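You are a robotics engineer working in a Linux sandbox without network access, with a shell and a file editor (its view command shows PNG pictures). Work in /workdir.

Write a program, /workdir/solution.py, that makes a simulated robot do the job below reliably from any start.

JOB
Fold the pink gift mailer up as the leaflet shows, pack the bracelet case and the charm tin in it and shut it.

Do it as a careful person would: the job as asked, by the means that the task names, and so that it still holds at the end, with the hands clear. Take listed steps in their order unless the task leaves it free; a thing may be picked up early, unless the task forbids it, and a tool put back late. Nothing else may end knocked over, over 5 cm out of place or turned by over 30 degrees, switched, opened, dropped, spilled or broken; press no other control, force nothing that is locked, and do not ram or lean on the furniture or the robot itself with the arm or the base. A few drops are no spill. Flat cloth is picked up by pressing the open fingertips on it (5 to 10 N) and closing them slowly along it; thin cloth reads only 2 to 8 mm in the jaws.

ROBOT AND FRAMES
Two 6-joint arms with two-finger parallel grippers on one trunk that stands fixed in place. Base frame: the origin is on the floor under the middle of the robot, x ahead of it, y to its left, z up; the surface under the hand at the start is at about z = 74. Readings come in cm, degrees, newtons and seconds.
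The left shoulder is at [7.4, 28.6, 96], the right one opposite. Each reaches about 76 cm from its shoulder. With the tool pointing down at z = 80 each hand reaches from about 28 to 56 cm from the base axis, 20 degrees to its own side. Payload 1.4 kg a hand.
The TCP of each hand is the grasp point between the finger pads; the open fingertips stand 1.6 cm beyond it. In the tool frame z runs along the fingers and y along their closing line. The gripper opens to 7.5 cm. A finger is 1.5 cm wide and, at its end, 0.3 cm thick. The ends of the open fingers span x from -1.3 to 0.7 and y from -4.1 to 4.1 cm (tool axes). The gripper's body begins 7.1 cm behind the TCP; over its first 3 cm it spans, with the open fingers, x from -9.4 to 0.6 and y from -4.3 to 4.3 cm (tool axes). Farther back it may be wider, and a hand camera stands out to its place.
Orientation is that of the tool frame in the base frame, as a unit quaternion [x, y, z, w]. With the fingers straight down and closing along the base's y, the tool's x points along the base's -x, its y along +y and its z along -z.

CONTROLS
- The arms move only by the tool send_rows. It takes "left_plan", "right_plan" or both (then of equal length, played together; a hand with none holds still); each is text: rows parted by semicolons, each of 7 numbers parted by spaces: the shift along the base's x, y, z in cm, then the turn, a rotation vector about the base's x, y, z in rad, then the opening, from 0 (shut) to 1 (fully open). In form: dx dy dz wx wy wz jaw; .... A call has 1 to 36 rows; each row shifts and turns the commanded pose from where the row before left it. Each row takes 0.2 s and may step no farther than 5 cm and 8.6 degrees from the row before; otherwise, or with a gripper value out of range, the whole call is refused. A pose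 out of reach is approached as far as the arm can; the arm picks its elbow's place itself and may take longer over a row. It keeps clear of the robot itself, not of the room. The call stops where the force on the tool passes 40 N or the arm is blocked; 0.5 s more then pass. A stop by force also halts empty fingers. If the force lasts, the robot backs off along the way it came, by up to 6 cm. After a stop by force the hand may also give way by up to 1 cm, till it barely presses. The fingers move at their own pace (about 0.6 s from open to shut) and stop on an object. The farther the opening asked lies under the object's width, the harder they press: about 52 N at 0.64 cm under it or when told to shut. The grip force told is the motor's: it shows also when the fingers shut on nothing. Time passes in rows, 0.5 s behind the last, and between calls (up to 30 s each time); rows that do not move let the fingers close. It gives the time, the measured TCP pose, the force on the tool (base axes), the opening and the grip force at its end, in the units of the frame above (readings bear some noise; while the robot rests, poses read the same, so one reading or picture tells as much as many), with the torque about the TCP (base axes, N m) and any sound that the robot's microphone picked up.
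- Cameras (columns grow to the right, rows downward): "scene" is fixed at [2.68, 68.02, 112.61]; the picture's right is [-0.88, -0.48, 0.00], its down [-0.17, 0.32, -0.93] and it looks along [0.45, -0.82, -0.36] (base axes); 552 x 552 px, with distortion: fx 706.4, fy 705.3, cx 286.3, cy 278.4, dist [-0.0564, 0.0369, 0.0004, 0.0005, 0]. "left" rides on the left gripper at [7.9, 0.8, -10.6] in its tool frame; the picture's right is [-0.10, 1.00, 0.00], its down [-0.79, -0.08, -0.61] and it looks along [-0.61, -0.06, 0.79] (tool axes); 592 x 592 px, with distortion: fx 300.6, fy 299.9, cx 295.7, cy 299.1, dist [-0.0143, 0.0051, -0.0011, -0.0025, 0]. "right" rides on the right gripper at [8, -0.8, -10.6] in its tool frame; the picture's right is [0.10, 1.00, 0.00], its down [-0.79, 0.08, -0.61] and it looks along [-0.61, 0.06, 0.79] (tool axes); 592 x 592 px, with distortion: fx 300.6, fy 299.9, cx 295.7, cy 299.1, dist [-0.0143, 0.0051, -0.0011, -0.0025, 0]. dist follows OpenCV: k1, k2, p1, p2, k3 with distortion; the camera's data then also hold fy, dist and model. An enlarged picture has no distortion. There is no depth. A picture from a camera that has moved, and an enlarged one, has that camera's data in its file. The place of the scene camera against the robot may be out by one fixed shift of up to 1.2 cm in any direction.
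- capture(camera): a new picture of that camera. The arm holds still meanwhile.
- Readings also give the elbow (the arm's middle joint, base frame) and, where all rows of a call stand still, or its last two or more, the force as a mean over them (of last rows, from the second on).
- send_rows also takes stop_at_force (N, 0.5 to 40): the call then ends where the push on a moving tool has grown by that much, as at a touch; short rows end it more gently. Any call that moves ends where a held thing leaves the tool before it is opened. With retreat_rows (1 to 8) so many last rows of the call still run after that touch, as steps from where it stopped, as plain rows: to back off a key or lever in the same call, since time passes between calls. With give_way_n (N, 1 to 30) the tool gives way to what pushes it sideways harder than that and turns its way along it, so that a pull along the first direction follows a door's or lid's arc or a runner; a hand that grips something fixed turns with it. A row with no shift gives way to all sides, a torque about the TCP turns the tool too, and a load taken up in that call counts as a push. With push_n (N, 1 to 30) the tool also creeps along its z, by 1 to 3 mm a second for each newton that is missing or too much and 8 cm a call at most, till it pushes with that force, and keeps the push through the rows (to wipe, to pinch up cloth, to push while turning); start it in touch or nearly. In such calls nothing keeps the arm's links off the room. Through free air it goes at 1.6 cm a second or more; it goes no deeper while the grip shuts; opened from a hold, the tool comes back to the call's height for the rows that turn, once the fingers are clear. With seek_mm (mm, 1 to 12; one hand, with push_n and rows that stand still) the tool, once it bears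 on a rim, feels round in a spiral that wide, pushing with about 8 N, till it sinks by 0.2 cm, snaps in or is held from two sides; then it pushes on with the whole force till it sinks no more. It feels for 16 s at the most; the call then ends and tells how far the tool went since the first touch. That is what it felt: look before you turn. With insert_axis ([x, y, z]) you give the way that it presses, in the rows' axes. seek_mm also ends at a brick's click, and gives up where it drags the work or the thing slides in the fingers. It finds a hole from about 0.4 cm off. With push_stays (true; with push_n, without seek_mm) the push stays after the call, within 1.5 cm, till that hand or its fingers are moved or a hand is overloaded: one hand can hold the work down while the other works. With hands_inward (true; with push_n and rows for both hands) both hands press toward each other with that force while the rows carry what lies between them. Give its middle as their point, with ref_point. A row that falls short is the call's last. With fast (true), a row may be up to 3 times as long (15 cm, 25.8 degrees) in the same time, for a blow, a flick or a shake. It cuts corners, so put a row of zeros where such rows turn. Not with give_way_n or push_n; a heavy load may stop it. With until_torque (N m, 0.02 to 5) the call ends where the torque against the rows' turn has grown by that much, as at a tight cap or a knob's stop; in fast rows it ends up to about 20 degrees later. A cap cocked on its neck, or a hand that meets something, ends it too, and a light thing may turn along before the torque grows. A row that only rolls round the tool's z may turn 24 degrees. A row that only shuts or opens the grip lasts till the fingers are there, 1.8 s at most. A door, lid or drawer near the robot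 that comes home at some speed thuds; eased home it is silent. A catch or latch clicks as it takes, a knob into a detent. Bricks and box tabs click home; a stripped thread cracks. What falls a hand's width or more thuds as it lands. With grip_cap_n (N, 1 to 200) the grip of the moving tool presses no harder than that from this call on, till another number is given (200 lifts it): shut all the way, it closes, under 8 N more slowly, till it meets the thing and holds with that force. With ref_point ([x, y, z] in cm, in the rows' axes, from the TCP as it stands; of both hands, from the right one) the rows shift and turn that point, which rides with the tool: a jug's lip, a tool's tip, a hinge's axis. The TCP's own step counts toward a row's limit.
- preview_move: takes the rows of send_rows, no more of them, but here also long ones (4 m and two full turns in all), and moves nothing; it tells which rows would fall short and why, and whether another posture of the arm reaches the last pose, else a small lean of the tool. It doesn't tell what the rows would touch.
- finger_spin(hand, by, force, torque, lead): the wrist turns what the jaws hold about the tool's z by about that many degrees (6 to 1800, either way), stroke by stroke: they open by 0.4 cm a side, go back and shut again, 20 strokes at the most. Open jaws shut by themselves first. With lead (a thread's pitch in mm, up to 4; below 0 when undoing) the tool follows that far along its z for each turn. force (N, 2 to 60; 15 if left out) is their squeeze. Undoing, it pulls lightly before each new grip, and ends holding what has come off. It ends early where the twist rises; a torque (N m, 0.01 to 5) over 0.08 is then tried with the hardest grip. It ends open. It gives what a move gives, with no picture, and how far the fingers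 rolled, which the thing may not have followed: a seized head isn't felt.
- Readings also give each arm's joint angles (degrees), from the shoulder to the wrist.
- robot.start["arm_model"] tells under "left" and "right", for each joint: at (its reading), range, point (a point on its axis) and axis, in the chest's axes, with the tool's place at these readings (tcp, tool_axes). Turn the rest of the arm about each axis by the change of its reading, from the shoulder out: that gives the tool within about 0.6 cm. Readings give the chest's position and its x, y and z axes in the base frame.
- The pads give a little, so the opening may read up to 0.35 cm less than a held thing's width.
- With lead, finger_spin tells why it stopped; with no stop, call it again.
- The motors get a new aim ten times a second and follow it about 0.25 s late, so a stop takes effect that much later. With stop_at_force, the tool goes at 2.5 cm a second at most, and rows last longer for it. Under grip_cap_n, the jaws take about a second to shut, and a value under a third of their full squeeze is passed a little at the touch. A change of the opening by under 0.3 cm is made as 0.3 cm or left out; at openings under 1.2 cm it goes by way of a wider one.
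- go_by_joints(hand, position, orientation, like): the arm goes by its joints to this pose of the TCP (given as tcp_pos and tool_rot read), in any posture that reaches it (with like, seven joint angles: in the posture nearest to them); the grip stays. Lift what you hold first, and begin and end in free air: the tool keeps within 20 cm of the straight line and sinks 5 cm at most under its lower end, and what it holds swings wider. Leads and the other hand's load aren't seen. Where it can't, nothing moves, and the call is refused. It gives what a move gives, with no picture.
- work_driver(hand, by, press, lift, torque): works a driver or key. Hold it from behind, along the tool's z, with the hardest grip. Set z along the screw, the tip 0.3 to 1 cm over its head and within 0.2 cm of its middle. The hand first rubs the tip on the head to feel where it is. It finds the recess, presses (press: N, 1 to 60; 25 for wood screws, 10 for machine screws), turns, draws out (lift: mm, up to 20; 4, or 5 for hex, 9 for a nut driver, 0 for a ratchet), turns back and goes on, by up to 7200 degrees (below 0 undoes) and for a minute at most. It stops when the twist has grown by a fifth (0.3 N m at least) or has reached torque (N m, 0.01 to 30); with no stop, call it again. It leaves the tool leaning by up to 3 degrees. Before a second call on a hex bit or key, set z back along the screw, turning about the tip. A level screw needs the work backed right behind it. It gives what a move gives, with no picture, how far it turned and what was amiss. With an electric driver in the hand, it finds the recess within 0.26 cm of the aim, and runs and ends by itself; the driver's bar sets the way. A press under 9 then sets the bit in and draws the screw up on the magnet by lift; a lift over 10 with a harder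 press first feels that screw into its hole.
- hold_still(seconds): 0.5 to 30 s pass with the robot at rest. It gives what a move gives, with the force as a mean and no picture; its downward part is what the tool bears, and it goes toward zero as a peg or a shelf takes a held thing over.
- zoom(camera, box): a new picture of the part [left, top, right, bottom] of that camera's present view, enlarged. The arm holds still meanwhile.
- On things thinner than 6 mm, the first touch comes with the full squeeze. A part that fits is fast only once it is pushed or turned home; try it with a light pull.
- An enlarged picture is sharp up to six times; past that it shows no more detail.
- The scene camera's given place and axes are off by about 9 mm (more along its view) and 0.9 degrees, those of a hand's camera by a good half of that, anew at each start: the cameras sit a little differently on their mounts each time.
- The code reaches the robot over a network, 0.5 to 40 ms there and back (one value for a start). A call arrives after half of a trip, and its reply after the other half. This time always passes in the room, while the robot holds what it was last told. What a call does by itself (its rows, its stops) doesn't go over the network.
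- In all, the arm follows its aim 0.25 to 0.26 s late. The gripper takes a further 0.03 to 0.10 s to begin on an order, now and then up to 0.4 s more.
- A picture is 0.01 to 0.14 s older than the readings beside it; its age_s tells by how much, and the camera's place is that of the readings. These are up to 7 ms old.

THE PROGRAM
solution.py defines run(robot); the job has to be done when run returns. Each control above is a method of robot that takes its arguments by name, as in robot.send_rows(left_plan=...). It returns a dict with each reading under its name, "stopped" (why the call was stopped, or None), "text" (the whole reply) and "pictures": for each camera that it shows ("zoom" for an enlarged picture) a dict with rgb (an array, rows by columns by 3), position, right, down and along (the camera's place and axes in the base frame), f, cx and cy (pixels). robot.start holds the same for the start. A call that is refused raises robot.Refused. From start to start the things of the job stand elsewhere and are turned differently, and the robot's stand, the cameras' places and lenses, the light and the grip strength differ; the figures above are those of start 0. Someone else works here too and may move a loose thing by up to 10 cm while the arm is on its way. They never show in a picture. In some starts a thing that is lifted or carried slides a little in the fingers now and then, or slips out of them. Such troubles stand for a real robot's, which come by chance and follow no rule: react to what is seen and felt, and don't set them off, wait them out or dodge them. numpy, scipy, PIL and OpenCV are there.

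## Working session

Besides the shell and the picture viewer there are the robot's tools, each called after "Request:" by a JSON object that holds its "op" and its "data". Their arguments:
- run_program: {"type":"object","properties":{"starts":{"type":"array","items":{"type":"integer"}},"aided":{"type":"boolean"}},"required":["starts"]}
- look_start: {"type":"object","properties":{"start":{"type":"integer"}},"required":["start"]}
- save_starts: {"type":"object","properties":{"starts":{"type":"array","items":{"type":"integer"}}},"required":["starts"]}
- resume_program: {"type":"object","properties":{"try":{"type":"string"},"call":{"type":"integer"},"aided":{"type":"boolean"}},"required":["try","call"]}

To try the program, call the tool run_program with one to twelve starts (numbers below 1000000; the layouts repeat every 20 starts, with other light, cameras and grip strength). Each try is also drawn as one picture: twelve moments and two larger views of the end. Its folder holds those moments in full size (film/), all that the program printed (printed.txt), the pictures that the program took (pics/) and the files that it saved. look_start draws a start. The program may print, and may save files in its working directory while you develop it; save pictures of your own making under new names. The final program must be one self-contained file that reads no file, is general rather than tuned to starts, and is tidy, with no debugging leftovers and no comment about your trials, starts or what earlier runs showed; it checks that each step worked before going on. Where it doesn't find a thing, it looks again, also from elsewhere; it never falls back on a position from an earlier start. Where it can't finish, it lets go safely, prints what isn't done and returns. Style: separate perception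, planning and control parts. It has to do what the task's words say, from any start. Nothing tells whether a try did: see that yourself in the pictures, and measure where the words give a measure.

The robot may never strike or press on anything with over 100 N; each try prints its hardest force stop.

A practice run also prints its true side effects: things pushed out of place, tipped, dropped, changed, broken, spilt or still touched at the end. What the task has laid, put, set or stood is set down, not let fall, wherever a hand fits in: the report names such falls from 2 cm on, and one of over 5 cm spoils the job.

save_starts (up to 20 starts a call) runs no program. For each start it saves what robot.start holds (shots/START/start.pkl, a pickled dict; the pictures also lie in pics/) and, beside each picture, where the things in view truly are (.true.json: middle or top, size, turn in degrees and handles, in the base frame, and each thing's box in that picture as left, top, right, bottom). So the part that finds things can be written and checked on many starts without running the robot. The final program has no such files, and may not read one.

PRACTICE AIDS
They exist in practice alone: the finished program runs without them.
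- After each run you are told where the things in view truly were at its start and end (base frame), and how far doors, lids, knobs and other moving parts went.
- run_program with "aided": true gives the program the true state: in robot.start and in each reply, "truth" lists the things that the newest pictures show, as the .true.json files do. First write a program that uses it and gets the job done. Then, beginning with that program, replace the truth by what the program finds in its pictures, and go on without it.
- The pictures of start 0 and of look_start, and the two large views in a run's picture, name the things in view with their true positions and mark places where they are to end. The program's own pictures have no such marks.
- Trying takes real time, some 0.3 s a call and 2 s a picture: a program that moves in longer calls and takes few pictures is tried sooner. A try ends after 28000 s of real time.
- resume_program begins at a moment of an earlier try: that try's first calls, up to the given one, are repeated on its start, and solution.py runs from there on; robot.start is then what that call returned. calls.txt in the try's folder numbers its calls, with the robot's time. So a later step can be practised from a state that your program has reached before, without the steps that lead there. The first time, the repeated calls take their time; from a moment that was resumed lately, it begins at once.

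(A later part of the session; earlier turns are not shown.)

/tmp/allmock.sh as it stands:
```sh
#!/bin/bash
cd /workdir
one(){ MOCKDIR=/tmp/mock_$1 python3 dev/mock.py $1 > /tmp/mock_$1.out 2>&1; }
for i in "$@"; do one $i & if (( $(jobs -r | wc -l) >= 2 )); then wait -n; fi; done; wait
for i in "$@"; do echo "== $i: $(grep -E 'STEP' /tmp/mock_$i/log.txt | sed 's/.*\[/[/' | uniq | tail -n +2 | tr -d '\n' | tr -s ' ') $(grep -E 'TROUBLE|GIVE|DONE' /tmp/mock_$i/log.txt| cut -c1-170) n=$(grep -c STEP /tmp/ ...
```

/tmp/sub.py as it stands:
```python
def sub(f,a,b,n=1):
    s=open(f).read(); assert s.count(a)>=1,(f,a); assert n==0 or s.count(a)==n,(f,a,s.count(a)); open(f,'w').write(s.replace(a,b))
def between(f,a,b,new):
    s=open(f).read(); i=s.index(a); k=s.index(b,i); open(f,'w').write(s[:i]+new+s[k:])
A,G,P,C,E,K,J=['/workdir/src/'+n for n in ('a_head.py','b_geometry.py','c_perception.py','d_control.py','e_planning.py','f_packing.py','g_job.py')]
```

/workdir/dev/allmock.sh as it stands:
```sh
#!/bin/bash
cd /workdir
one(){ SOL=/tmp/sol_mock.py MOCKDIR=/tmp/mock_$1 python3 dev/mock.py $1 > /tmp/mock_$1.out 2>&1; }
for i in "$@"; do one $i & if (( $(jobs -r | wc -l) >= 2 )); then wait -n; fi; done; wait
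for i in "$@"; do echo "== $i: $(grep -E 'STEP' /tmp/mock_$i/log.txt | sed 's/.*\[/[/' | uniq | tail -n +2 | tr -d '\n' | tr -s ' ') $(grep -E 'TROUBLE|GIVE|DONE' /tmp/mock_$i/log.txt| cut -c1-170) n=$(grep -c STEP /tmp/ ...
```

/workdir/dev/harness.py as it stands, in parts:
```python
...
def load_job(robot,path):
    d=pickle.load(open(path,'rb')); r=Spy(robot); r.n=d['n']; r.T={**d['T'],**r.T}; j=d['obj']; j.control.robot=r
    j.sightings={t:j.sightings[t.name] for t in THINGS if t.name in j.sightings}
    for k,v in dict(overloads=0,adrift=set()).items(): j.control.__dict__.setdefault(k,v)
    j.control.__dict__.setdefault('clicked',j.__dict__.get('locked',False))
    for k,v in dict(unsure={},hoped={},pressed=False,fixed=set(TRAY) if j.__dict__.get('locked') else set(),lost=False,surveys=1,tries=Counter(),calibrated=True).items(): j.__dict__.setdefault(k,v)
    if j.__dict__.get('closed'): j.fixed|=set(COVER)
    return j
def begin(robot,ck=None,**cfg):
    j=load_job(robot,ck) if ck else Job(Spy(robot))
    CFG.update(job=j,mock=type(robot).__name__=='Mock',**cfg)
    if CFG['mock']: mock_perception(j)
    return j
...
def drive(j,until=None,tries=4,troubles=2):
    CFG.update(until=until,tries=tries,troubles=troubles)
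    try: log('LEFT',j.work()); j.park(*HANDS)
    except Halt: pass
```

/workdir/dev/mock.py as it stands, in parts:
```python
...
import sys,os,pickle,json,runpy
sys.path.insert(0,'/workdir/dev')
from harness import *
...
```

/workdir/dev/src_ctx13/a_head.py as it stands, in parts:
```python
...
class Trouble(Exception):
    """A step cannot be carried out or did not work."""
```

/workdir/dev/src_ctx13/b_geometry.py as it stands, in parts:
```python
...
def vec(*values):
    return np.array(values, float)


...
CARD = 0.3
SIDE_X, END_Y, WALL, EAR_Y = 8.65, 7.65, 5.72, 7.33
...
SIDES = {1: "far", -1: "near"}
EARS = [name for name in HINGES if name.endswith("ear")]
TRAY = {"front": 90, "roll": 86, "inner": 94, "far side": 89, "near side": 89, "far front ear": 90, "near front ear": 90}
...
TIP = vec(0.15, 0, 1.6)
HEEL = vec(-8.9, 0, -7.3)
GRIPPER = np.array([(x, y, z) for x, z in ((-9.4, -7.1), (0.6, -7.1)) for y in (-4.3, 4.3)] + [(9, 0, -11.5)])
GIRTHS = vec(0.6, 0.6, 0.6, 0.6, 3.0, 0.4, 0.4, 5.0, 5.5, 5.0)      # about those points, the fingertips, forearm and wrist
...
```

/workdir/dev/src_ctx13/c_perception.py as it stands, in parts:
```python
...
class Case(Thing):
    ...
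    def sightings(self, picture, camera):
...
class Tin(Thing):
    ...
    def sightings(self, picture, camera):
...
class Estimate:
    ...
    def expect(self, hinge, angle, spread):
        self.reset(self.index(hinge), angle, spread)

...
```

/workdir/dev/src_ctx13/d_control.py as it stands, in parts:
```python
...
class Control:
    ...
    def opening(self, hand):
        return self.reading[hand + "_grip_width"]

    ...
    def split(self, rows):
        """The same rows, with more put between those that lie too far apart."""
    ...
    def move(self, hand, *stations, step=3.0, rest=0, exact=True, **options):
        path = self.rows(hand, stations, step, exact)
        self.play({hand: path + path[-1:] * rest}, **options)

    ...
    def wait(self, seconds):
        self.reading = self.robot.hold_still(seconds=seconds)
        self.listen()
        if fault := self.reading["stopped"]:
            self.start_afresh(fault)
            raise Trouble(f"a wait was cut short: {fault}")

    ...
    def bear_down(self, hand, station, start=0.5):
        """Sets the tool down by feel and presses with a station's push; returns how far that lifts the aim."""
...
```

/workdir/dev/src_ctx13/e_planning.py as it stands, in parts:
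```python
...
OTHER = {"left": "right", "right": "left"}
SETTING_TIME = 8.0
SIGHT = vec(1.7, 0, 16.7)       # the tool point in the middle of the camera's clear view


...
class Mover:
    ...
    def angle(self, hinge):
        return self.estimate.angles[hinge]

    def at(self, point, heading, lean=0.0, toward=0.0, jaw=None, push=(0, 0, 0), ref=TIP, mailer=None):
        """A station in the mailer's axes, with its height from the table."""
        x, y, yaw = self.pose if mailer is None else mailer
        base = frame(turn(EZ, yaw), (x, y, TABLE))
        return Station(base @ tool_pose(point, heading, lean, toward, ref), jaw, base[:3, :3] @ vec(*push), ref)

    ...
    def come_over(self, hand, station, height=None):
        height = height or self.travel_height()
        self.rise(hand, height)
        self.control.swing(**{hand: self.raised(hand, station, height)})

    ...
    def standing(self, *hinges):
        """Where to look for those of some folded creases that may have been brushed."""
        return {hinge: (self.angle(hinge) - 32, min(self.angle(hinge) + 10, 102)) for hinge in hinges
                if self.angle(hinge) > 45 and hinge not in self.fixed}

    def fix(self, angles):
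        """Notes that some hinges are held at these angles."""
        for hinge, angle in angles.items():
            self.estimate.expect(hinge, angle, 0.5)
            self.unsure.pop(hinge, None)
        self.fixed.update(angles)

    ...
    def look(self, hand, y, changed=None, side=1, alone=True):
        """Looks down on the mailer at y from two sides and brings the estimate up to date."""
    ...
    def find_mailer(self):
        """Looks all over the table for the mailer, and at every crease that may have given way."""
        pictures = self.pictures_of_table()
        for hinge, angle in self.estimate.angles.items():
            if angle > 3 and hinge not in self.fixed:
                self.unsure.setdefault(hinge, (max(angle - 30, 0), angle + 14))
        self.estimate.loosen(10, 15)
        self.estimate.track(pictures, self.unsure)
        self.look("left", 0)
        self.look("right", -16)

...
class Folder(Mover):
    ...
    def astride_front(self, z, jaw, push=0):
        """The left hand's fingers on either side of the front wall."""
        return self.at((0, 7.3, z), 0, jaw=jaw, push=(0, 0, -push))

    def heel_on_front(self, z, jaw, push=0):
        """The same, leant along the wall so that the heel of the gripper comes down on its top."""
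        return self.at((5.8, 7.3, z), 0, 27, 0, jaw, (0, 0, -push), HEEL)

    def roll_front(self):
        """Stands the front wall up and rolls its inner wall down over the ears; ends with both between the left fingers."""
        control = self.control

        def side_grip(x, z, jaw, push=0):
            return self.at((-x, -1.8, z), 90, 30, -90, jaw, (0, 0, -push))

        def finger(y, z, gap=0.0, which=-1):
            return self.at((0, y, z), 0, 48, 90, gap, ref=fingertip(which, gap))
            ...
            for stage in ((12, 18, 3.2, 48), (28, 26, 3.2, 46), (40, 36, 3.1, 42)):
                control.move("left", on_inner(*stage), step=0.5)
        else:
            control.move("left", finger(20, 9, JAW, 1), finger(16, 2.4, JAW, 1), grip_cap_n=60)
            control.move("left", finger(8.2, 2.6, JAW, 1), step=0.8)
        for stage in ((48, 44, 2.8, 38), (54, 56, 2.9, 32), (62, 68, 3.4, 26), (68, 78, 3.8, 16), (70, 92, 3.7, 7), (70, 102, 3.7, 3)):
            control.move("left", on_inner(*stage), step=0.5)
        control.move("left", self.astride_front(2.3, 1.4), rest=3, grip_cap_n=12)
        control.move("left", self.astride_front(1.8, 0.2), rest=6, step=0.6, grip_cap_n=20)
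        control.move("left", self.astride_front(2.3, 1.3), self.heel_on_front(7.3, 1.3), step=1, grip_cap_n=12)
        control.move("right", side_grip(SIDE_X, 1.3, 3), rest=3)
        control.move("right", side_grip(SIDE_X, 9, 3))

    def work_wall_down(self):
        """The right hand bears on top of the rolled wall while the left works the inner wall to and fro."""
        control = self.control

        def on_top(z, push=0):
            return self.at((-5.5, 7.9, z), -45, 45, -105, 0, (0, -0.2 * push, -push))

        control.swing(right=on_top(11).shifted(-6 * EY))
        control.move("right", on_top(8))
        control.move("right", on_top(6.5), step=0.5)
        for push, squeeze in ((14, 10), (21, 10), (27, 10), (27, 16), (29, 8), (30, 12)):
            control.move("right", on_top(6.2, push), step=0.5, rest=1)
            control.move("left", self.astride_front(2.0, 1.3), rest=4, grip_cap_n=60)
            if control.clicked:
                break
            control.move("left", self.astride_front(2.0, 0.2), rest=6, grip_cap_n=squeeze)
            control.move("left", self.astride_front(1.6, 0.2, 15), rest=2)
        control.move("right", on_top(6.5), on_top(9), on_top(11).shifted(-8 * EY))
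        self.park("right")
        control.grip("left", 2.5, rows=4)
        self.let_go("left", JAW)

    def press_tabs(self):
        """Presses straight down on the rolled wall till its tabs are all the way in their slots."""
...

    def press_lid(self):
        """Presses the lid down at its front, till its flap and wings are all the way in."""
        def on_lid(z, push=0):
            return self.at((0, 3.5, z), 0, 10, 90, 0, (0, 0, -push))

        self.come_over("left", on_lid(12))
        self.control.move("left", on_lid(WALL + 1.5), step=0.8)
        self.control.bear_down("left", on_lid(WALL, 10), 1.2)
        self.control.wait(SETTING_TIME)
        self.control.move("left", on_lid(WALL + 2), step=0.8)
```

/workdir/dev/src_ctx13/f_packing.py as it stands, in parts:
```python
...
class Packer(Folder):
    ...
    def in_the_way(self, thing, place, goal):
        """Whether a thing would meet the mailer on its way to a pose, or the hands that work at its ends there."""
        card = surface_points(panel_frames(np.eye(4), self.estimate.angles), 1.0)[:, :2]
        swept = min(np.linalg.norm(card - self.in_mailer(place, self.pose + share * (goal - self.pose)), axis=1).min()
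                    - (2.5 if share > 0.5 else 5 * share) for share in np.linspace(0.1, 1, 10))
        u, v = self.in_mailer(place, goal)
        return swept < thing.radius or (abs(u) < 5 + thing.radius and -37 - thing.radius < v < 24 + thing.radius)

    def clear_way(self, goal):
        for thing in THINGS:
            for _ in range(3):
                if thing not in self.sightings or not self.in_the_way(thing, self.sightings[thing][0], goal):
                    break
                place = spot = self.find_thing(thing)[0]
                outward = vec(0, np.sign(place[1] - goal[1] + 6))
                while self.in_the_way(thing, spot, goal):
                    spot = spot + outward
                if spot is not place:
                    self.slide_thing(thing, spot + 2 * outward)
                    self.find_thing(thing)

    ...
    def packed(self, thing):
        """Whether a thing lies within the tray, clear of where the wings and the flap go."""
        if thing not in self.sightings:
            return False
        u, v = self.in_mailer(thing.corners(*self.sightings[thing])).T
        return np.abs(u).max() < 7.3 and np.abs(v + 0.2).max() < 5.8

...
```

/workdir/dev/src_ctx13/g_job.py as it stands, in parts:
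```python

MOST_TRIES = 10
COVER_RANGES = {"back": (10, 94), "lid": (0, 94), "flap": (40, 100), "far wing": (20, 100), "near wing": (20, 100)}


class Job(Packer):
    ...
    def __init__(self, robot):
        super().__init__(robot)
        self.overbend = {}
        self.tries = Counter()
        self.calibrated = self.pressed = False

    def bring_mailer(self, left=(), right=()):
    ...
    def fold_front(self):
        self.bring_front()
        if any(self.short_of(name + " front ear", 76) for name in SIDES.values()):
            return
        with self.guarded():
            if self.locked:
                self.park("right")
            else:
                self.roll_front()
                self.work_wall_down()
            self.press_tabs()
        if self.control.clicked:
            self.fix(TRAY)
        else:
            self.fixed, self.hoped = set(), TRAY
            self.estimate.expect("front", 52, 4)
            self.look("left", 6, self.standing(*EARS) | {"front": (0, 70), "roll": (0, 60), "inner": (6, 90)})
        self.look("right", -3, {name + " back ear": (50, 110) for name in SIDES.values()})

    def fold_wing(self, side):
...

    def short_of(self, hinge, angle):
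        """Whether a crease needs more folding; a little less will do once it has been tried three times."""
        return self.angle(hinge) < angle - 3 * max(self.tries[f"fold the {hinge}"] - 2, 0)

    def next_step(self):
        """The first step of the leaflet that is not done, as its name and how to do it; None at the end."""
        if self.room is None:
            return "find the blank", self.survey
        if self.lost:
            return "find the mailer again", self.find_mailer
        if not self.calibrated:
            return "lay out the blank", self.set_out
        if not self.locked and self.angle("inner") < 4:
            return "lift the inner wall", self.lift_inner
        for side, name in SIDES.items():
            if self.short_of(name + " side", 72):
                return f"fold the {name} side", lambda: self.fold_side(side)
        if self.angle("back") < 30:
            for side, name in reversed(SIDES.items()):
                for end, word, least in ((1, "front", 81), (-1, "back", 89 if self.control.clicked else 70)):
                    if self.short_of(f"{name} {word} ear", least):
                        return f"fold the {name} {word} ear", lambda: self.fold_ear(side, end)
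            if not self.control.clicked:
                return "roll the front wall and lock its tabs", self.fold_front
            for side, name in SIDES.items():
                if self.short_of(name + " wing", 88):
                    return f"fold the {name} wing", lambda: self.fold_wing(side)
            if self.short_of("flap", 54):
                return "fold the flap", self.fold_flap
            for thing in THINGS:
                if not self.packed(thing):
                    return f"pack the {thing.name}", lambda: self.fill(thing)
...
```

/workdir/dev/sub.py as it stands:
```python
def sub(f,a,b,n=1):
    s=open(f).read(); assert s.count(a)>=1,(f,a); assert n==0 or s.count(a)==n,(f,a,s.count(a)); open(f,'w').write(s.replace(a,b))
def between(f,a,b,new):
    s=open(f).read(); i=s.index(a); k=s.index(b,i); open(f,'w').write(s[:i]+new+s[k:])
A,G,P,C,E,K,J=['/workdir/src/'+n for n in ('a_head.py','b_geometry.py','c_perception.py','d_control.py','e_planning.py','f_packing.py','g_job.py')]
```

```bash
cd /workdir; grep -n "roll_front\|work_wall_down\|press_tabs\|TEXT\|STOP\|TROUBLE" runs/070_start9/log.txt | sed -n '/roll_front/,$p' | head -70 | cut -c1-170
```

```text
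411:  #453 roll_front:408  r[-9.6 -2.3 1.7] lag[-0.3 -0.5 0.1] F[-0. -0. 2.] w4.00 g0 | 
412:  #454 roll_front:409  r[-8.7 -2. 1.3] lag[-0.1 -0.2 0. ] F[-2. -2. 2.] w0.20 g52 box 36.3 5.9 74.2 y-1 t0 | nS=90
413:  #455 roll_front:410  r[-9. -2.3 0.9] lag[-0.3 -0.5 -0.4] F[0. 1. 22.] w0.20 g52 | 
414:  #456 roll_front:412  l[-0.2 21.4 2.2] lag[-0.2 -0.1 0.2] F[-1. -0. 2.] | 
415:  #457 roll_front:413  l[-0.3 18.8 0.9] lag[-0.3 0.8 -0.7] F[3. 9. -2.] box 36.3 5.8 74.1 y-2 t0 | R=2 I=15
416:  #458 roll_front:414  l[-0.3 8.9 9.2] lag[-0.3 0.3 -0.4] F[5. 4. -2.] w2.99 g0 | F=75 R=7 I=19 fFE=87 nFE=89
417:  #459 roll_front:416  l[-0.3 6.2 9.1] lag[-0.3 0. -0.4] F[5. 5. -2.] w3.25 g0 | F=90 R=9 I=21 fS=84 fFE=91 nFE=90
418:  #460 roll_front:416  l[-0.3 4.8 8.8] lag[-0.3 -0.1 0.2] F[-4. 4. 6.] w4.93 g1 | R=18 I=30
419:  #461 roll_front:416  l[-0.2 4.1 7.5] lag[-0.2 -0.2 0.1] F[-6. 1. 6.] w5.68 g1 | R=37 I=33 fFE=93
420:  #462 roll_front:421  l[-0.1 4.2 6.4] lag[-0.1 -0.1 -0.1] F[-3. -0. 3.] w5.16 g2 | F=88 R=56 I=34 fFE=91
421:  #463 roll_front:421  l[-0.1 4.1 5.5] lag[-0.1 -0.2 -0. ] F[3. -1. 3.] w4.87 g2 | F=89 R=62 I=41 fS=85 fFE=95
422:  #464 roll_front:421  l[-0.2 4.5 4.2] lag[-0.2 0.2 0. ] F[-5. 0. 5.] w4.87 g1 | R=78 I=44 fS=88 fFE=92
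423:  #465 roll_front:421  l[-0.1 4.8 3.3] lag[-0.1 0.1 0.2] F[-5. 0. 6.] w4.00 g1 | F=88 R=90 I=48 fS=89 fFE=90
424:  #466 roll_front:421  l[-0.1 5.6 2.8] lag[-0.1 -0. 0.1] F[-4. -1. 2.] w2.96 g2 | R=91 I=61
425:  #467 roll_front:421  l[-0.1 6. 2.6] lag[-0.1 -0.3 0.2] F[-5. -1. 1.] w2.35 g3 | F=89 R=93 I=65
426:  #468 roll_front:422  l[-0.1 7. 2.6] lag[-0.1 -0.3 0.3] F[-1. 1. 4.] w1.94 g9 | I=69
427:  #469 roll_front:423  l[-0.1 7. 2.5] lag[-0.1 -0.3 0.7] F[0. 2. 12.] w1.91 g18 | R=92 I=71
428:  #470 roll_front:424  r[-9.1 -2.1 1. ] lag[-0.4 -0.3 -0.3] F[-1. 1. -3.] w3.02 g0 | 
429:  #471 roll_front:425  r[-8.5 -1.3 8.9] lag[0.2 0.5 -0.1] F[-0. 1. -4.] w3.02 g0 | 
430:  #472 work_wall_down:434  r[-5.8 1.7 10.6] lag[-0.3 -0.2 -0.4] F[3. 3. -0.] | R=90 I=73
431:  #473 work_wall_down:435  r[-5.9 7.8 8. ] lag[-0.4 -0.1 0. ] F[-0. -4. 2.] | 
432:  #474 work_wall_down:436  r[-5.7 7.9 6.5] lag[-0.2 -0. -0. ] F[0. -0. 2.] | 
433:  #475 work_wall_down:438  r[-5.7 7.5 5.6] lag[-0.2 -0.4 -0.6] F[-2. -5. 20.] | 
434:  #476 work_wall_down:439  l[-0.1 7. 2.5] lag[-0.1 -0.3 0.5] F[-4. 4. 9.] w1.83 g30 | I=74
435:  #477 work_wall_down:442  l[-0.1 7. 2.5] lag[-0.1 -0.3 0.5] F[-4. 3. 8.] w1.88 g12 | 
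436:  #478 work_wall_down:443  l[-0.1 7.1 2.1] lag[-0.1 -0.2 0.5] F[1. 0. 26.] w1.94 g12 | 
437:  #479 work_wall_down:438  r[-5.8 7.2 5.1] lag[-0.3 -0.7 -1.1] F[-2. -3. 22.] | 
438:  #480 work_wall_down:439  l[-0.1 7. 2.3] lag[-0.1 -0.3 0.3] F[4. 1. 3.] w1.83 g30 | R=87 I=78
439:  #481 work_wall_down:442  l[-0.1 7. 2.3] lag[-0.1 -0.3 0.3] F[-5. 4. 2.] w1.86 g12 | 
440:  #482 work_wall_down:443  l[-0.2 7.1 2. ] lag[-0.2 -0.2 0.4] F[2. 0. 24.] w1.88 g13 | 
441:  #483 work_wall_down:438  r[-5.8 7. 4.7] lag[-0.3 -0.9 -1.5] F[1. 2. 24.] | 
442:  #484 work_wall_down:439  l[-0.1 7. 2.3] lag[-0.1 -0.3 0.3] F[5. 1. 2.] w1.77 g31 | R=84 I=82 nS=89
443:  #485 work_wall_down:442  l[-0.1 7. 2.3] lag[-0.1 -0.3 0.3] F[-1. 2. 1.] w1.80 g12 | 
444:  #486 work_wall_down:443  l[-0.1 7.1 2. ] lag[-0.1 -0.2 0.4] F[3. -0. 23.] w1.83 g13 | 
445:  #487 work_wall_down:438  r[-5.7 7. 4.7] lag[-0.2 -0.9 -1.5] F[0. 1. 25.] | 
446:  #488 work_wall_down:439  l[-0.1 7.1 2.2] lag[-0.1 -0.2 0.2] F[1. 2. 1.] w1.71 g28 | R=81 I=86
447:  #489 work_wall_down:442  l[-0.1 7.1 2.2] lag[-0.1 -0.2 0.2] F[4. 0. 2.] w1.71 g16 | 
448:  #490 work_wall_down:443  l[-0.2 7.1 1.9] lag[-0.2 -0.2 0.3] F[2. 2. 23.] w1.71 g16 | 
449:  #491 work_wall_down:438  r[-5.7 6.9 4.6] lag[-0.2 -1. -1.6] F[-5. -4. 29.] | 
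450:  #492 work_wall_down:439  l[-0.1 7.1 2.1] lag[-0.1 -0.2 0.1] F[0. 3. 3.] w1.59 g21 | R=78 I=91
451:  #493 work_wall_down:442  l[-0.1 7.1 2.2] lag[-0.1 -0.2 0.2] F[4. -0. 2.] w1.62 g12 | 
452:  #494 work_wall_down:443  l[-0.1 7.2 1.7] lag[-0.1 -0.1 0.1] F[0. 1. 22.] w1.71 g11 | 
453:  #495 work_wall_down:438  r[-5.7 6.9 4.5] lag[-0.2 -1. -1.7] F[-3. 0. 27.] | 
454:  #496 work_wall_down:439  l[-0.1 7.1 1.9] lag[-0.1 -0.2 -0.1] F[5. -1. -0.] w1.62 g25 | R=77 I=93
455:  #497 work_wall_down:442  l[-0.1 7.1 1.9] lag[-0.1 -0.2 -0.1] F[5. -1. 0.] w1.65 g11 | 
456:  #498 work_wall_down:443  l[-0.1 7.2 1.6] lag[-0.1 -0.1 0. ] F[-3. 3. 17.] w1.65 g12 | 
457:  #499 work_wall_down:444  r[-5.2 0. 10.8] lag[0.3 0.1 -0.2] F[4. 3. -3.] box 36.2 5.5 74.1 y-1 t0 | R=76 I=94
460:  #502 work_wall_down:446  l[0.1 7.3 0.9] lag[0.1 -0. -0.7] F[-1. 0. 5.] w2.52 g0 box 36.4 6.3 74.1 y-2 t0 | R=77 I=86
464:  #506 press_tabs:458  l[-0.2 7.5 7.7] lag[-0.2 -0.1 0.3] F[-0. 0. 3.] | 
465:  #507 press_tabs:459  l[-0.1 7.5 7.2] lag[-0.1 -0.1 0.3] F[-1. -1. 3.] | 
466:  #508 press_tabs:459  l[-0.1 7.5 6.9] lag[-0.1 -0.1 0.3] F[-0. 0. 3.] | 
467:  #509 press_tabs:459  l[-0.2 7.6 6.6] lag[-0.2 -0. 0.2] F[0. 0. 3.] | F=49 R=55 I=58
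468:  #510 press_tabs:459  l[-0.1 7.7 6.5] lag[-0.1 0.1 0.5] F[-0. 1. 7.] | F=47 nFE=84
469:  #511 press_tabs:459  l[-0.1 8. 6.4] lag[-0.1 0.4 0.7] F[-0. -1. 9.] | F=45 I=60 nS=85 nFE=82
470:  #512 press_tabs:459  l[-0.3 7.3 5.7] lag[-0.3 -0.3 -0.9] F[-4. 4. 17.] | F=46 R=58 I=64 fS=90 fFE=90 nS=91 nFE=88
471:  #513 press_tabs:459  l[-0.3 7.3 5.7] lag[-0.3 -0.3 -0.5] F[1. 1. 25.] | 
472:  #514 press_tabs:459  l[-0.3 7.3 5.7] lag[-0.3 -0.3 -0.5] F[-1. 2. 25.] | 
473:  #515 press_tabs:459  l[-0.3 7.3 5.6] lag[-0.3 -0.3 -0.4] F[-0. 1. 27.] | 
474:  #517 press_tabs:462  l[-0. 7.3 7.1] lag[-0. -0.3 -0.3] F[0. -0. -2.] box 36.7 5.1 74.1 y-2 t0 | R=53 I=56 fS=85 fFE=85 nS=84 nFE=87
475:  #518 press_tabs:458  l[-0.2 7.8 7.2] lag[-0.2 -0.3 -0.2] F[4. -4. -2.] | 
476:  #519 press_tabs:459  l[-0.3 7.9 7. ] lag[-0.3 -0.2 0.1] F[3. -3. -1.] | 
477:  #520 press_tabs:459  l[-0.2 7.9 6.9] lag[-0.2 -0.2 0.2] F[1. -0. 2.] | 
478:  #521 press_tabs:459  l[-0.2 7.9 6.6] lag[-0.2 -0.2 0.3] F[-1. 0. 4.] | R=54 I=57
479:  #522 press_tabs:459  l[-0.2 8. 6.4] lag[-0.2 -0.1 0.3] F[-1. 1. 5.] | F=44 R=56 I=59 nFE=86
480:  #523 press_tabs:459  l[-0.2 8.2 6.2] lag[-0.2 0.1 0.5] F[-0. 0. 6.] | F=42 nFE=82
481:  #524 press_tabs:459  l[-0.2 8.5 6.2] lag[-0.2 0.4 0.7] F[-0. -0. 10.] box 36.7 5.1 74.2 y-2 t1 | F=40 nS=85 nFE=80
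482:  #525 press_tabs:459  l[-0.3 8.3 5.9] lag[-0.3 0.2 -0.5] F[2. -0. 21.] box 36.7 5.1 74.4 y-2 t2 | R=58 B=-2
483:  #526 press_tabs:459  l[-0.3 8.3 5.8] lag[-0.3 0.2 -0.3] F[1. 1. 24.] | F=38
484:  #527 press_tabs:459  l[-0.3 8.5 5.7] lag[-0.3 0.4 -0.3] F[1. 4. 25.] box 36.7 5.1 74.5 y-2 t3 | R=59 nS=86
485:  #528 press_tabs:459  l[-0.3 8.7 5.7] lag[-0.3 0.6 -0.2] F[1. 2. 24.] box 36.7 5.1 74.8 y-2 t5 | nFE=82
```

```bash
cd /workdir; cat > /tmp/wwd.py <<'E'
import glob,re,sys
for f in sorted(glob.glob('runs/0[5-7]*/log.txt')):
    R=None; seq=[]; out=[]; inw=False; Fz=None; w=None
    for l in open(f):
        m=re.search(r' R=(-?\d+)',l)
        if m and l.startswith('  #'): R=int(m.group(1))
        tag=re.match(r'  #\d+ (\w+):(\d+) +(\w)',l)
        if tag and tag.group(1) in('work_wall_down',) :
            if not inw: seq=['R0=%s'%R]; inw=True
            if tag.group(3)=='r':
                F=re.search(r'F\[(.*?)\]',l).group(1).split()
                if float(F[2])>10: seq.append('%s|%dN'%(R,float(F[2])))
        elif 'click' in l and inw: seq.append('CLICK')
        elif tag and inw and tag.group(1) not in('park','rise','let_go'): seq.append('end=%s'%R); out.append(' '.join(seq)); inw=False
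    for o in out: print(f[5:-8],o)
E
python3 /tmp/wwd.py; ls runs | tail -40 | tr '\n' ' '
```

```text
070_start10 R0=60 62|21N CLICK 81|22N end=81
070_start15 R0=59 61|20N 70|23N CLICK end=83
070_start16 R0=59 62|20N 67|22N 71|23N 72|24N 73|24N 79|28N CLICK end=83
070_start18 R0=59 60|19N CLICK 80|23N end=80
070_start21 R0=59 60|16N 64|22N 79|24N CLICK end=80
070_start9 R0=90 90|20N 90|22N 87|24N 84|25N 81|29N 78|27N end=53
070_start9 R0=69 70|15N CLICK 82|22N end=82
055_start14 056_start14 057_start14 058_start1 058_start34 059_start1 059_start13 060_start12 061_start1 061_start13 062_start12 062_start24 062_start3 062_start33 063_start11 063_start12 063_start23 063_start4 064_start17 064_start19 064_start43 064_start7 065_start0 065_start2 065_start27 065_start5 065_start6 065_start8 066_start5 067_start105 067_start106 068_start5 069_start5 070_start10 070_start15 070_start16 070_start18 070_start21 070_start9 071_start16 
```

```bash
cd /workdir; sed -e "s/in('work_wall_down',)/in('press_tabs',)/; s/0\[5-7\]\*/06[2-7]*/" /tmp/wwd.py > /tmp/wwd2.py; python3 /tmp/wwd2.py
```

```text
062_start12 R0=59 61|19N CLICK 80|22N 84|23N end=87
062_start24 R0=60 62|21N CLICK 80|23N 87|24N end=89
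062_start3 R0=94 93|21N 93|22N 88|32N 86|30N 84|31N 81|31N 76|31N end=71
062_start3 R0=77 CLICK 80|20N 92|22N 95|27N end=95
062_start33 R0=59 61|21N 75|22N CLICK 90|25N end=90
063_start11 R0=59 62|20N CLICK 81|22N 84|32N end=90
063_start12 R0=59 63|22N CLICK 80|24N 82|25N end=84
063_start4 R0=60 61|17N CLICK 81|20N 82|21N end=84
064_start17 R0=59 59|18N CLICK 82|24N 88|24N 90|28N end=90
064_start19 R0=59 60|18N CLICK 81|22N 84|24N 90|28N end=89
064_start43 R0=59 62|24N CLICK 81|22N 88|26N 90|29N end=90
064_start7 R0=59 61|22N CLICK 80|23N 82|24N 89|27N 91|31N end=91
065_start0 R0=59 60|21N 76|21N CLICK 85|21N 90|28N end=90
065_start2 R0=60 60|16N 62|19N 79|20N CLICK 80|21N 80|26N 80|30N end=80
065_start27 R0=59 59|17N 71|20N 75|20N 76|20N 77|22N 78|23N 78|24N 78|24N 78|24N end=77
065_start27 R0=74 73|14N 74|20N 77|19N 78|20N 78|22N 78|22N 78|24N 78|25N 78|25N end=77
065_start27 R0=73 73|15N 74|19N 76|21N 78|21N 78|22N 78|23N 78|27N 78|27N 78|26N end=77
065_start27 R0=74 74|17N 76|21N 79|24N 79|24N CLICK 79|28N end=79
065_start5 R0=59 60|16N 68|20N 72|19N 76|20N 77|24N 78|24N 78|24N 78|25N 78|25N end=76
065_start5 R0=10 12|21N 16|21N 16|23N 16|23N 15|25N 17|25N 16|27N 15|26N 17|27N end=16
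065_start5 R0=12 12|17N 14|22N 13|27N 14|26N 14|26N 17|26N 15|31N 15|30N 17|27N end=17
065_start8 R0=59 61|16N 63|22N 77|21N 77|22N CLICK 79|24N 80|29N end=80
066_start5 R0=59 CLICK end=84
```

```bash
cd /workdir; for s in 9 10 15 16 18 21; do echo == $s; grep -n "SHOWS\|press_lid" runs/070_start$s/log.txt | grep -A30 "B=" | sed -E 's/lag\[[^]]*\]//' | tail -14 | cut -c1-130 | grep -E "L=|SHOWS"; done
```

```text
== 9
951:LOOK #1010 SHOWS True B=88 L=92 Fl=88 fW=94 nW=91
960:  #1018 press_lid:577  l[0.1 3.6 5.6]  F[-1. 1. 4.] | L=94 Fl=86 fW=94
961:  #1019 press_lid:577  l[0.2 3.7 5.4]  F[-1. 1. 5.] | L=95 Fl=85
968:LOOK #1028 SHOWS True B=88 L=95 Fl=85 fW=94 nW=91
== 10
876:LOOK #937 SHOWS False B=88 L=92 Fl=88 fW=94 nW=95
886:  #945 press_lid:577  l[-0.2 4. 5.6]  F[-4. 3. 4.] | L=94 Fl=86 fS=90 nS=90
894:LOOK #955 SHOWS True B=88 L=95 Fl=85 fW=94 nW=95
== 15
757:LOOK #832 SHOWS True B=88 L=91 Fl=88 fW=95 nW=96
766:  #840 press_lid:577  l[-0. 3.7 5.6]  F[0. 1. 5.] | L=93 Fl=87
767:  #841 press_lid:577  l[-0. 3.7 5.3]  F[-0. -0. 7.] | L=94 Fl=86 fS=90
774:LOOK #850 SHOWS True B=88 L=94 Fl=86 fW=95 nW=96
== 16
830:LOOK #887 SHOWS True B=88 L=90 Fl=90 fW=95 nW=95
838:  #894 press_lid:577  l[0. 3.7 6. ]  F[-0. 0. 4.] | L=92 Fl=88
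839:  #895 press_lid:577  l[0. 3.6 5.7]  F[0. 0. 4.] | L=93 Fl=87 fS=89
840:  #896 press_lid:577  l[0. 3.6 5.5]  F[0. -0. 5.] | L=94 Fl=86
848:LOOK #906 SHOWS True B=88 L=95 Fl=85 fW=95 nW=95
== 18
651:  #709 press_lid:577  l[0.2 3.7 5.9]  F[-1. 1. 4.] | L=92 Fl=88
652:  #710 press_lid:577  l[0.1 3.6 5.6]  F[0. 1. 6.] | L=94 Fl=86
654:  #712 press_lid:577  l[0.1 3.7 5.3]  F[6. 0. 12.] | L=95 Fl=85
661:LOOK #721 SHOWS True B=88 L=95 Fl=85 fW=96 nW=95
== 21
744:LOOK #809 SHOWS True B=88 L=92 Fl=88 fW=93 nW=91
753:  #817 press_lid:577  l[0.1 3.6 5.7]  F[-0. 1. 4.] | L=93 Fl=87
754:  #818 press_lid:577  l[0.1 3.6 5.4]  F[-2. 0. 6.] | L=94 Fl=85 fS=90
761:LOOK #827 SHOWS True B=88 L=95 Fl=85 fW=93 nW=91
```

```bash
cd /workdir; cat > /tmp/ed1.py <<'E'
import sys; sys.path.insert(0,'/workdir/dev')
from sub import *
sub(G,"HEEL = vec(-8.9, 0, -7.3)\n","")
between(E,"    def heel_on_front(","    def roll_front(","")
sub(E,'''        control.move("left", self.astride_front(1.8, 0.2), rest=6, step=0.6, grip_cap_n=20)
        control.move("left", self.astride_front(2.3, 1.3), self.heel_on_front(7.3, 1.3), step=1, grip_cap_n=12)
        control.move("right", side_grip(SIDE_X, 1.3, 3), rest=3)
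''','''        for squeeze, z in ((20, 1.8), (40, 2.4), (200, 2.4)):
            control.move("left", self.astride_front(z, 0.2), rest=6, step=0.6, grip_cap_n=squeeze)
            if control.opening("left") < ROLLED_WALL:
                break
        else:
            raise Trouble("the inner wall does not come up to the front wall")
        control.move("right", side_grip(SIDE_X, 1.3, 3), rest=3)
''')
sub(E,"SETTING_TIME = 8.0\n","SETTING_TIME = 8.0\nROLLED_WALL = 1.2       # the most that the jaws read on the front wall with its inner wall down\n")
sub(E,"((14, 10), (21, 10), (27, 10), (27, 16), (29, 8), (30, 12))","((14, 10), (21, 10), (26, 10), (26, 16))")
sub(E,'''        return {hinge: (self.angle(hinge) - 32, min(self.angle(hinge) + 10, 102)) for hinge in hinges
                if self.angle(hinge) > 45 and hinge not in self.fixed}''','''        return {hinge: (self.angle(hinge) - 32, min(self.angle(hinge) + 10, 102)) for hinge in hinges
                if self.angle(hinge) > 45 and self.loose(hinge)}''')
sub(E,'''    def at(self, point, heading''','''    def loose(self, hinge):
        """Whether a crease is free to move: not held in place, nor shut in by the raised front wall."""
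        return hinge not in self.fixed and not (hinge.endswith("front ear") and self.angle("front") > 25)

    def at(self, point, heading''')
sub(E,"            if angle > 3 and hinge not in self.fixed:\n","            if angle > 3 and self.loose(hinge):\n")
between(E,"    def press_lid(self):","        self.control.wait(SETTING_TIME)\n        self.control.move(\"left\", on_lid(WALL + 2)",'''    def press_lid(self):
        """Presses the lid down flush: one fingertip on its front end, till the other meets the top of the front wall."""
        def on_lid(z, push=0):
            return self.at((0, 6.0, z), 0, jaw=2.4, push=(0, 0, -push))

        self.come_over("left", on_lid(12))
        self.control.move("left", on_lid(WALL + 2), step=0.8)
        self.control.bear_down("left", on_lid(WALL + CARD, 14), 1.2)
''')
sub(K,'''                if thing not in self.sightings or not self.in_the_way(thing, self.sightings[thing][0], goal):''',
'''                if thing not in self.sightings or self.packed(thing) or not self.in_the_way(thing, self.sightings[thing][0], goal):''')
sub(J,"        self.calibrated = self.pressed = False\n","        self.passed = set()\n        self.calibrated = self.seated = self.pressed = False\n")
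sub(J,'''        if any(self.short_of(name + " front ear", 76) for name in SIDES.values()):''','''        if any(self.short_of(name + " front ear", 81) for name in SIDES.values()):''')
sub(J,'''            self.press_tabs()
        if self.control.clicked:
            self.fix(TRAY)
        else:
            self.fixed, self.hoped = set(), TRAY
            self.estimate.expect("front", 52, 4)
            self.look("left", 6, self.standing(*EARS) | {"front": (0, 70), "roll": (0, 60), "inner": (6, 90)})
''','''            self.press_tabs()
            self.seated = self.control.clicked or (self.locked and self.tries[LOCK] > 3)
        if self.control.clicked or self.seated:
            self.fix(TRAY)
        else:
            self.fixed, self.hoped = set(), TRAY
            self.estimate.expect("front", 52, 4)
            self.look("left", 6, self.standing(*EARS) | {"front": (0, 70), "roll": (0, 60), "inner": (6, 90)})
''')
sub(J,"MOST_TRIES = 10\n",'MOST_TRIES = 10\nLOCK = "roll the front wall and lock its tabs"\n')
between(J,"    def short_of(","    def next_step(",'''    def short_of(self, hinge, angle):
        """Whether a crease needs more folding; a little less will do once it has passed, or been tried three times."""
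        slack = max(4 * ((hinge, angle) in self.passed), 3 * (self.tries[f"fold the {hinge}"] - 2))
        if self.loose(hinge) and self.angle(hinge) < angle - slack:
            return True
        self.passed.add((hinge, angle))
        return False

''')
sub(J,"89 if self.control.clicked else 70","89 if self.seated else 70")
sub(J,'''            if not self.control.clicked:
                return "roll the front wall and lock its tabs", self.fold_front''','''            if not self.seated:
                return LOCK, self.fold_front''')
sub('/workdir/dev/harness.py',"dict(unsure={},hoped={},","dict(passed=set(),seated=j.control.clicked,unsure={},hoped={},")
E
python3 /tmp/ed1.py; cat > solution.py <<'E'
import sys,re; sys.path.insert(0,'/workdir/dev')
from harness import *
def run(robot):
    drive(begin(robot,'/workdir/runs/070_start9/ck_450.pkl',override=False),until='wing',tries=5,troubles=4)
E
NL=4 dev/allmock.sh 4 2>&1 | tail -5
```

```text
== 4: [45.8 0.4 -3. ][38. 6. 0.][40. 6. 0.] DONE #667 t=930 n=18
```

Request:
{"op": "resume_program", "data": {"try": "070_start9", "call": 450, "aided": true}}

```text
start 9: the program ran to its end; ended at 1025 s after 124 calls; force stops 1, the hardest at 40 N; side effects: none; picture: runs/072_start9/film.png
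truly, at the start (base frame, cm): pink gift mailer middle [38.3, -3.0, 74.1], turned -162.0 degrees; bracelet case middle [35.7, -51.6, 74.9], turned -10.0 degrees; pink gift mailer inside top [38.4, -3.1, 74.3], turned -162.0 degrees; charm tin middle [46.4, 22.8, 74.8], turned -176.0 degrees; pink gift mailer right front ear middle [24.2, 3.3, 74.1], turned to -0.0 degrees (shut 90.0, open 0.0); pink gift mailer wall top middle [34.2, 10.1, 74.1], turned to -0.0 degrees (shut 90.0, open 0.0); pink gift mailer inner wall middle [33.2, 13.1, 74.1], turned to -0.0 degrees (shut 90.0, open 0.0); pink gift mailer front wall middle [35.1, 7.1, 74.1], turned to -0.0 degrees (shut 90.0, open 0.0); pink gift mailer right side middle [27.3, -6.4, 74.1], turned to -0.0 degrees (shut 90.0, open 0.0); pink gift mailer left front ear middle [46.2, 10.3, 74.1], turned to -0.0 degrees (shut 90.0, open 0.0); pink gift mailer left side middle [49.3, 0.5, 74.1], turned to -0.0 degrees (shut 90.0, open 0.0); pink gift mailer right back ear middle [30.5, -16.2, 74.1], turned to 0.0 degrees (shut 90.0, open 0.0); pink gift mailer back wall middle [41.5, -13.0, 74.1], turned to -0.0 degrees (shut 90.0, open 0.0); pink gift mailer right lid wing middle [34.8, -26.0, 74.1], turned to 0.0 degrees (shut 90.0, open 0.0); pink gift mailer lid flap middle [47.4, -31.6, 74.1], turned to 0.0 degrees (shut 90.0, open 0.0); pink gift mailer left back ear middle [52.4, -9.2, 74.1], turned to 0.0 degrees (shut 90.0, open 0.0)
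truly, at the end (base frame, cm): pink gift mailer middle [39.6, 6.2, 74.2], turned 177.0 degrees; bracelet case middle [35.7, -51.6, 74.9], turned -10.0 degrees; pink gift mailer inside top [39.6, 6.0, 74.3], turned 177.0 degrees; charm tin middle [46.4, 34.3, 74.8], turned -176.0 degrees; pink gift mailer wall top middle [40.1, 13.6, 79.8], turned to 92.9 degrees (shut 90.0, open 0.0); pink gift mailer right back ear middle [33.5, -0.5, 77.0], turned to 94.0 degrees (shut 90.0, open 0.0); pink gift mailer left back ear middle [44.9, -1.3, 77.0], turned to 92.3 degrees (shut 90.0, open 0.0); pink gift mailer right side middle [31.0, 6.7, 77.0], turned to 89.5 degrees (shut 90.0, open 0.0); pink gift mailer left side middle [48.3, 5.7, 77.0], turned to 89.5 degrees (shut 90.0, open 0.0); pink gift mailer inner wall middle [40.0, 13.2, 77.0], turned to 86.4 degrees (shut 90.0, open 0.0); pink gift mailer front wall middle [40.1, 13.9, 77.0], turned to 89.5 degrees (shut 90.0, open 0.0); pink gift mailer right front ear middle [34.3, 13.9, 77.0], turned to 89.6 degrees (shut 90.0, open 0.0); pink gift mailer back wall middle [39.0, -4.3, 74.1], turned to -0.0 degrees (shut 90.0, open 0.0); pink gift mailer lid middle [38.4, -14.3, 74.1], turned to 0.0 degrees (shut 90.0, open 0.0); pink gift mailer right lid wing middle [28.0, -14.0, 74.2], turned to 0.6 degrees (shut 90.0, open 0.0); pink gift mailer left lid wing middle [48.7, -15.2, 74.2], turned to 0.2 degrees (shut 90.0, open 0.0)
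truly, parts that move: pink gift mailer right front ear turns from 90 (shut) to 0 (open) degrees: -0 at the start, -12.7 to 165.9 on the way, 89.6 at the end; pink gift mailer wall top turns from 90 (shut) to 0 (open) degrees: -0 at the start, -0 to 94.8 on the way, 92.9 at the end; pink gift mailer inner wall turns from 90 (shut) to 0 (open) degrees: -0 at the start, -0.2 to 108.2 on the way, 86.4 at the end; pink gift mailer front wall turns from 90 (shut) to 0 (open) degrees: -0 at the start, -0.1 to 90.5 on the way, 89.5 at the end; pink gift mailer right side turns from 90 (shut) to 0 (open) degrees: -0 at the start, -0 to 140.9 on the way, 89.5 at the end; pink gift mailer left front ear turns from 90 (shut) to 0 (open) degrees: -0 at the start, -14.7 to 153.4 on the way, 89.6 at the end; pink gift mailer left side turns from 90 (shut) to 0 (open) degrees: -0 at the start, -0 to 141.8 on the way, 89.5 at the end; pink gift mailer right back ear turns from 90 (shut) to 0 (open) degrees: 0 at the start, -12.7 to 167.1 on the way, 94 at the end
Backing off: the inner wall does not come up to the front wall.
Backing off: the inner wall does not come up to the front wall.
```

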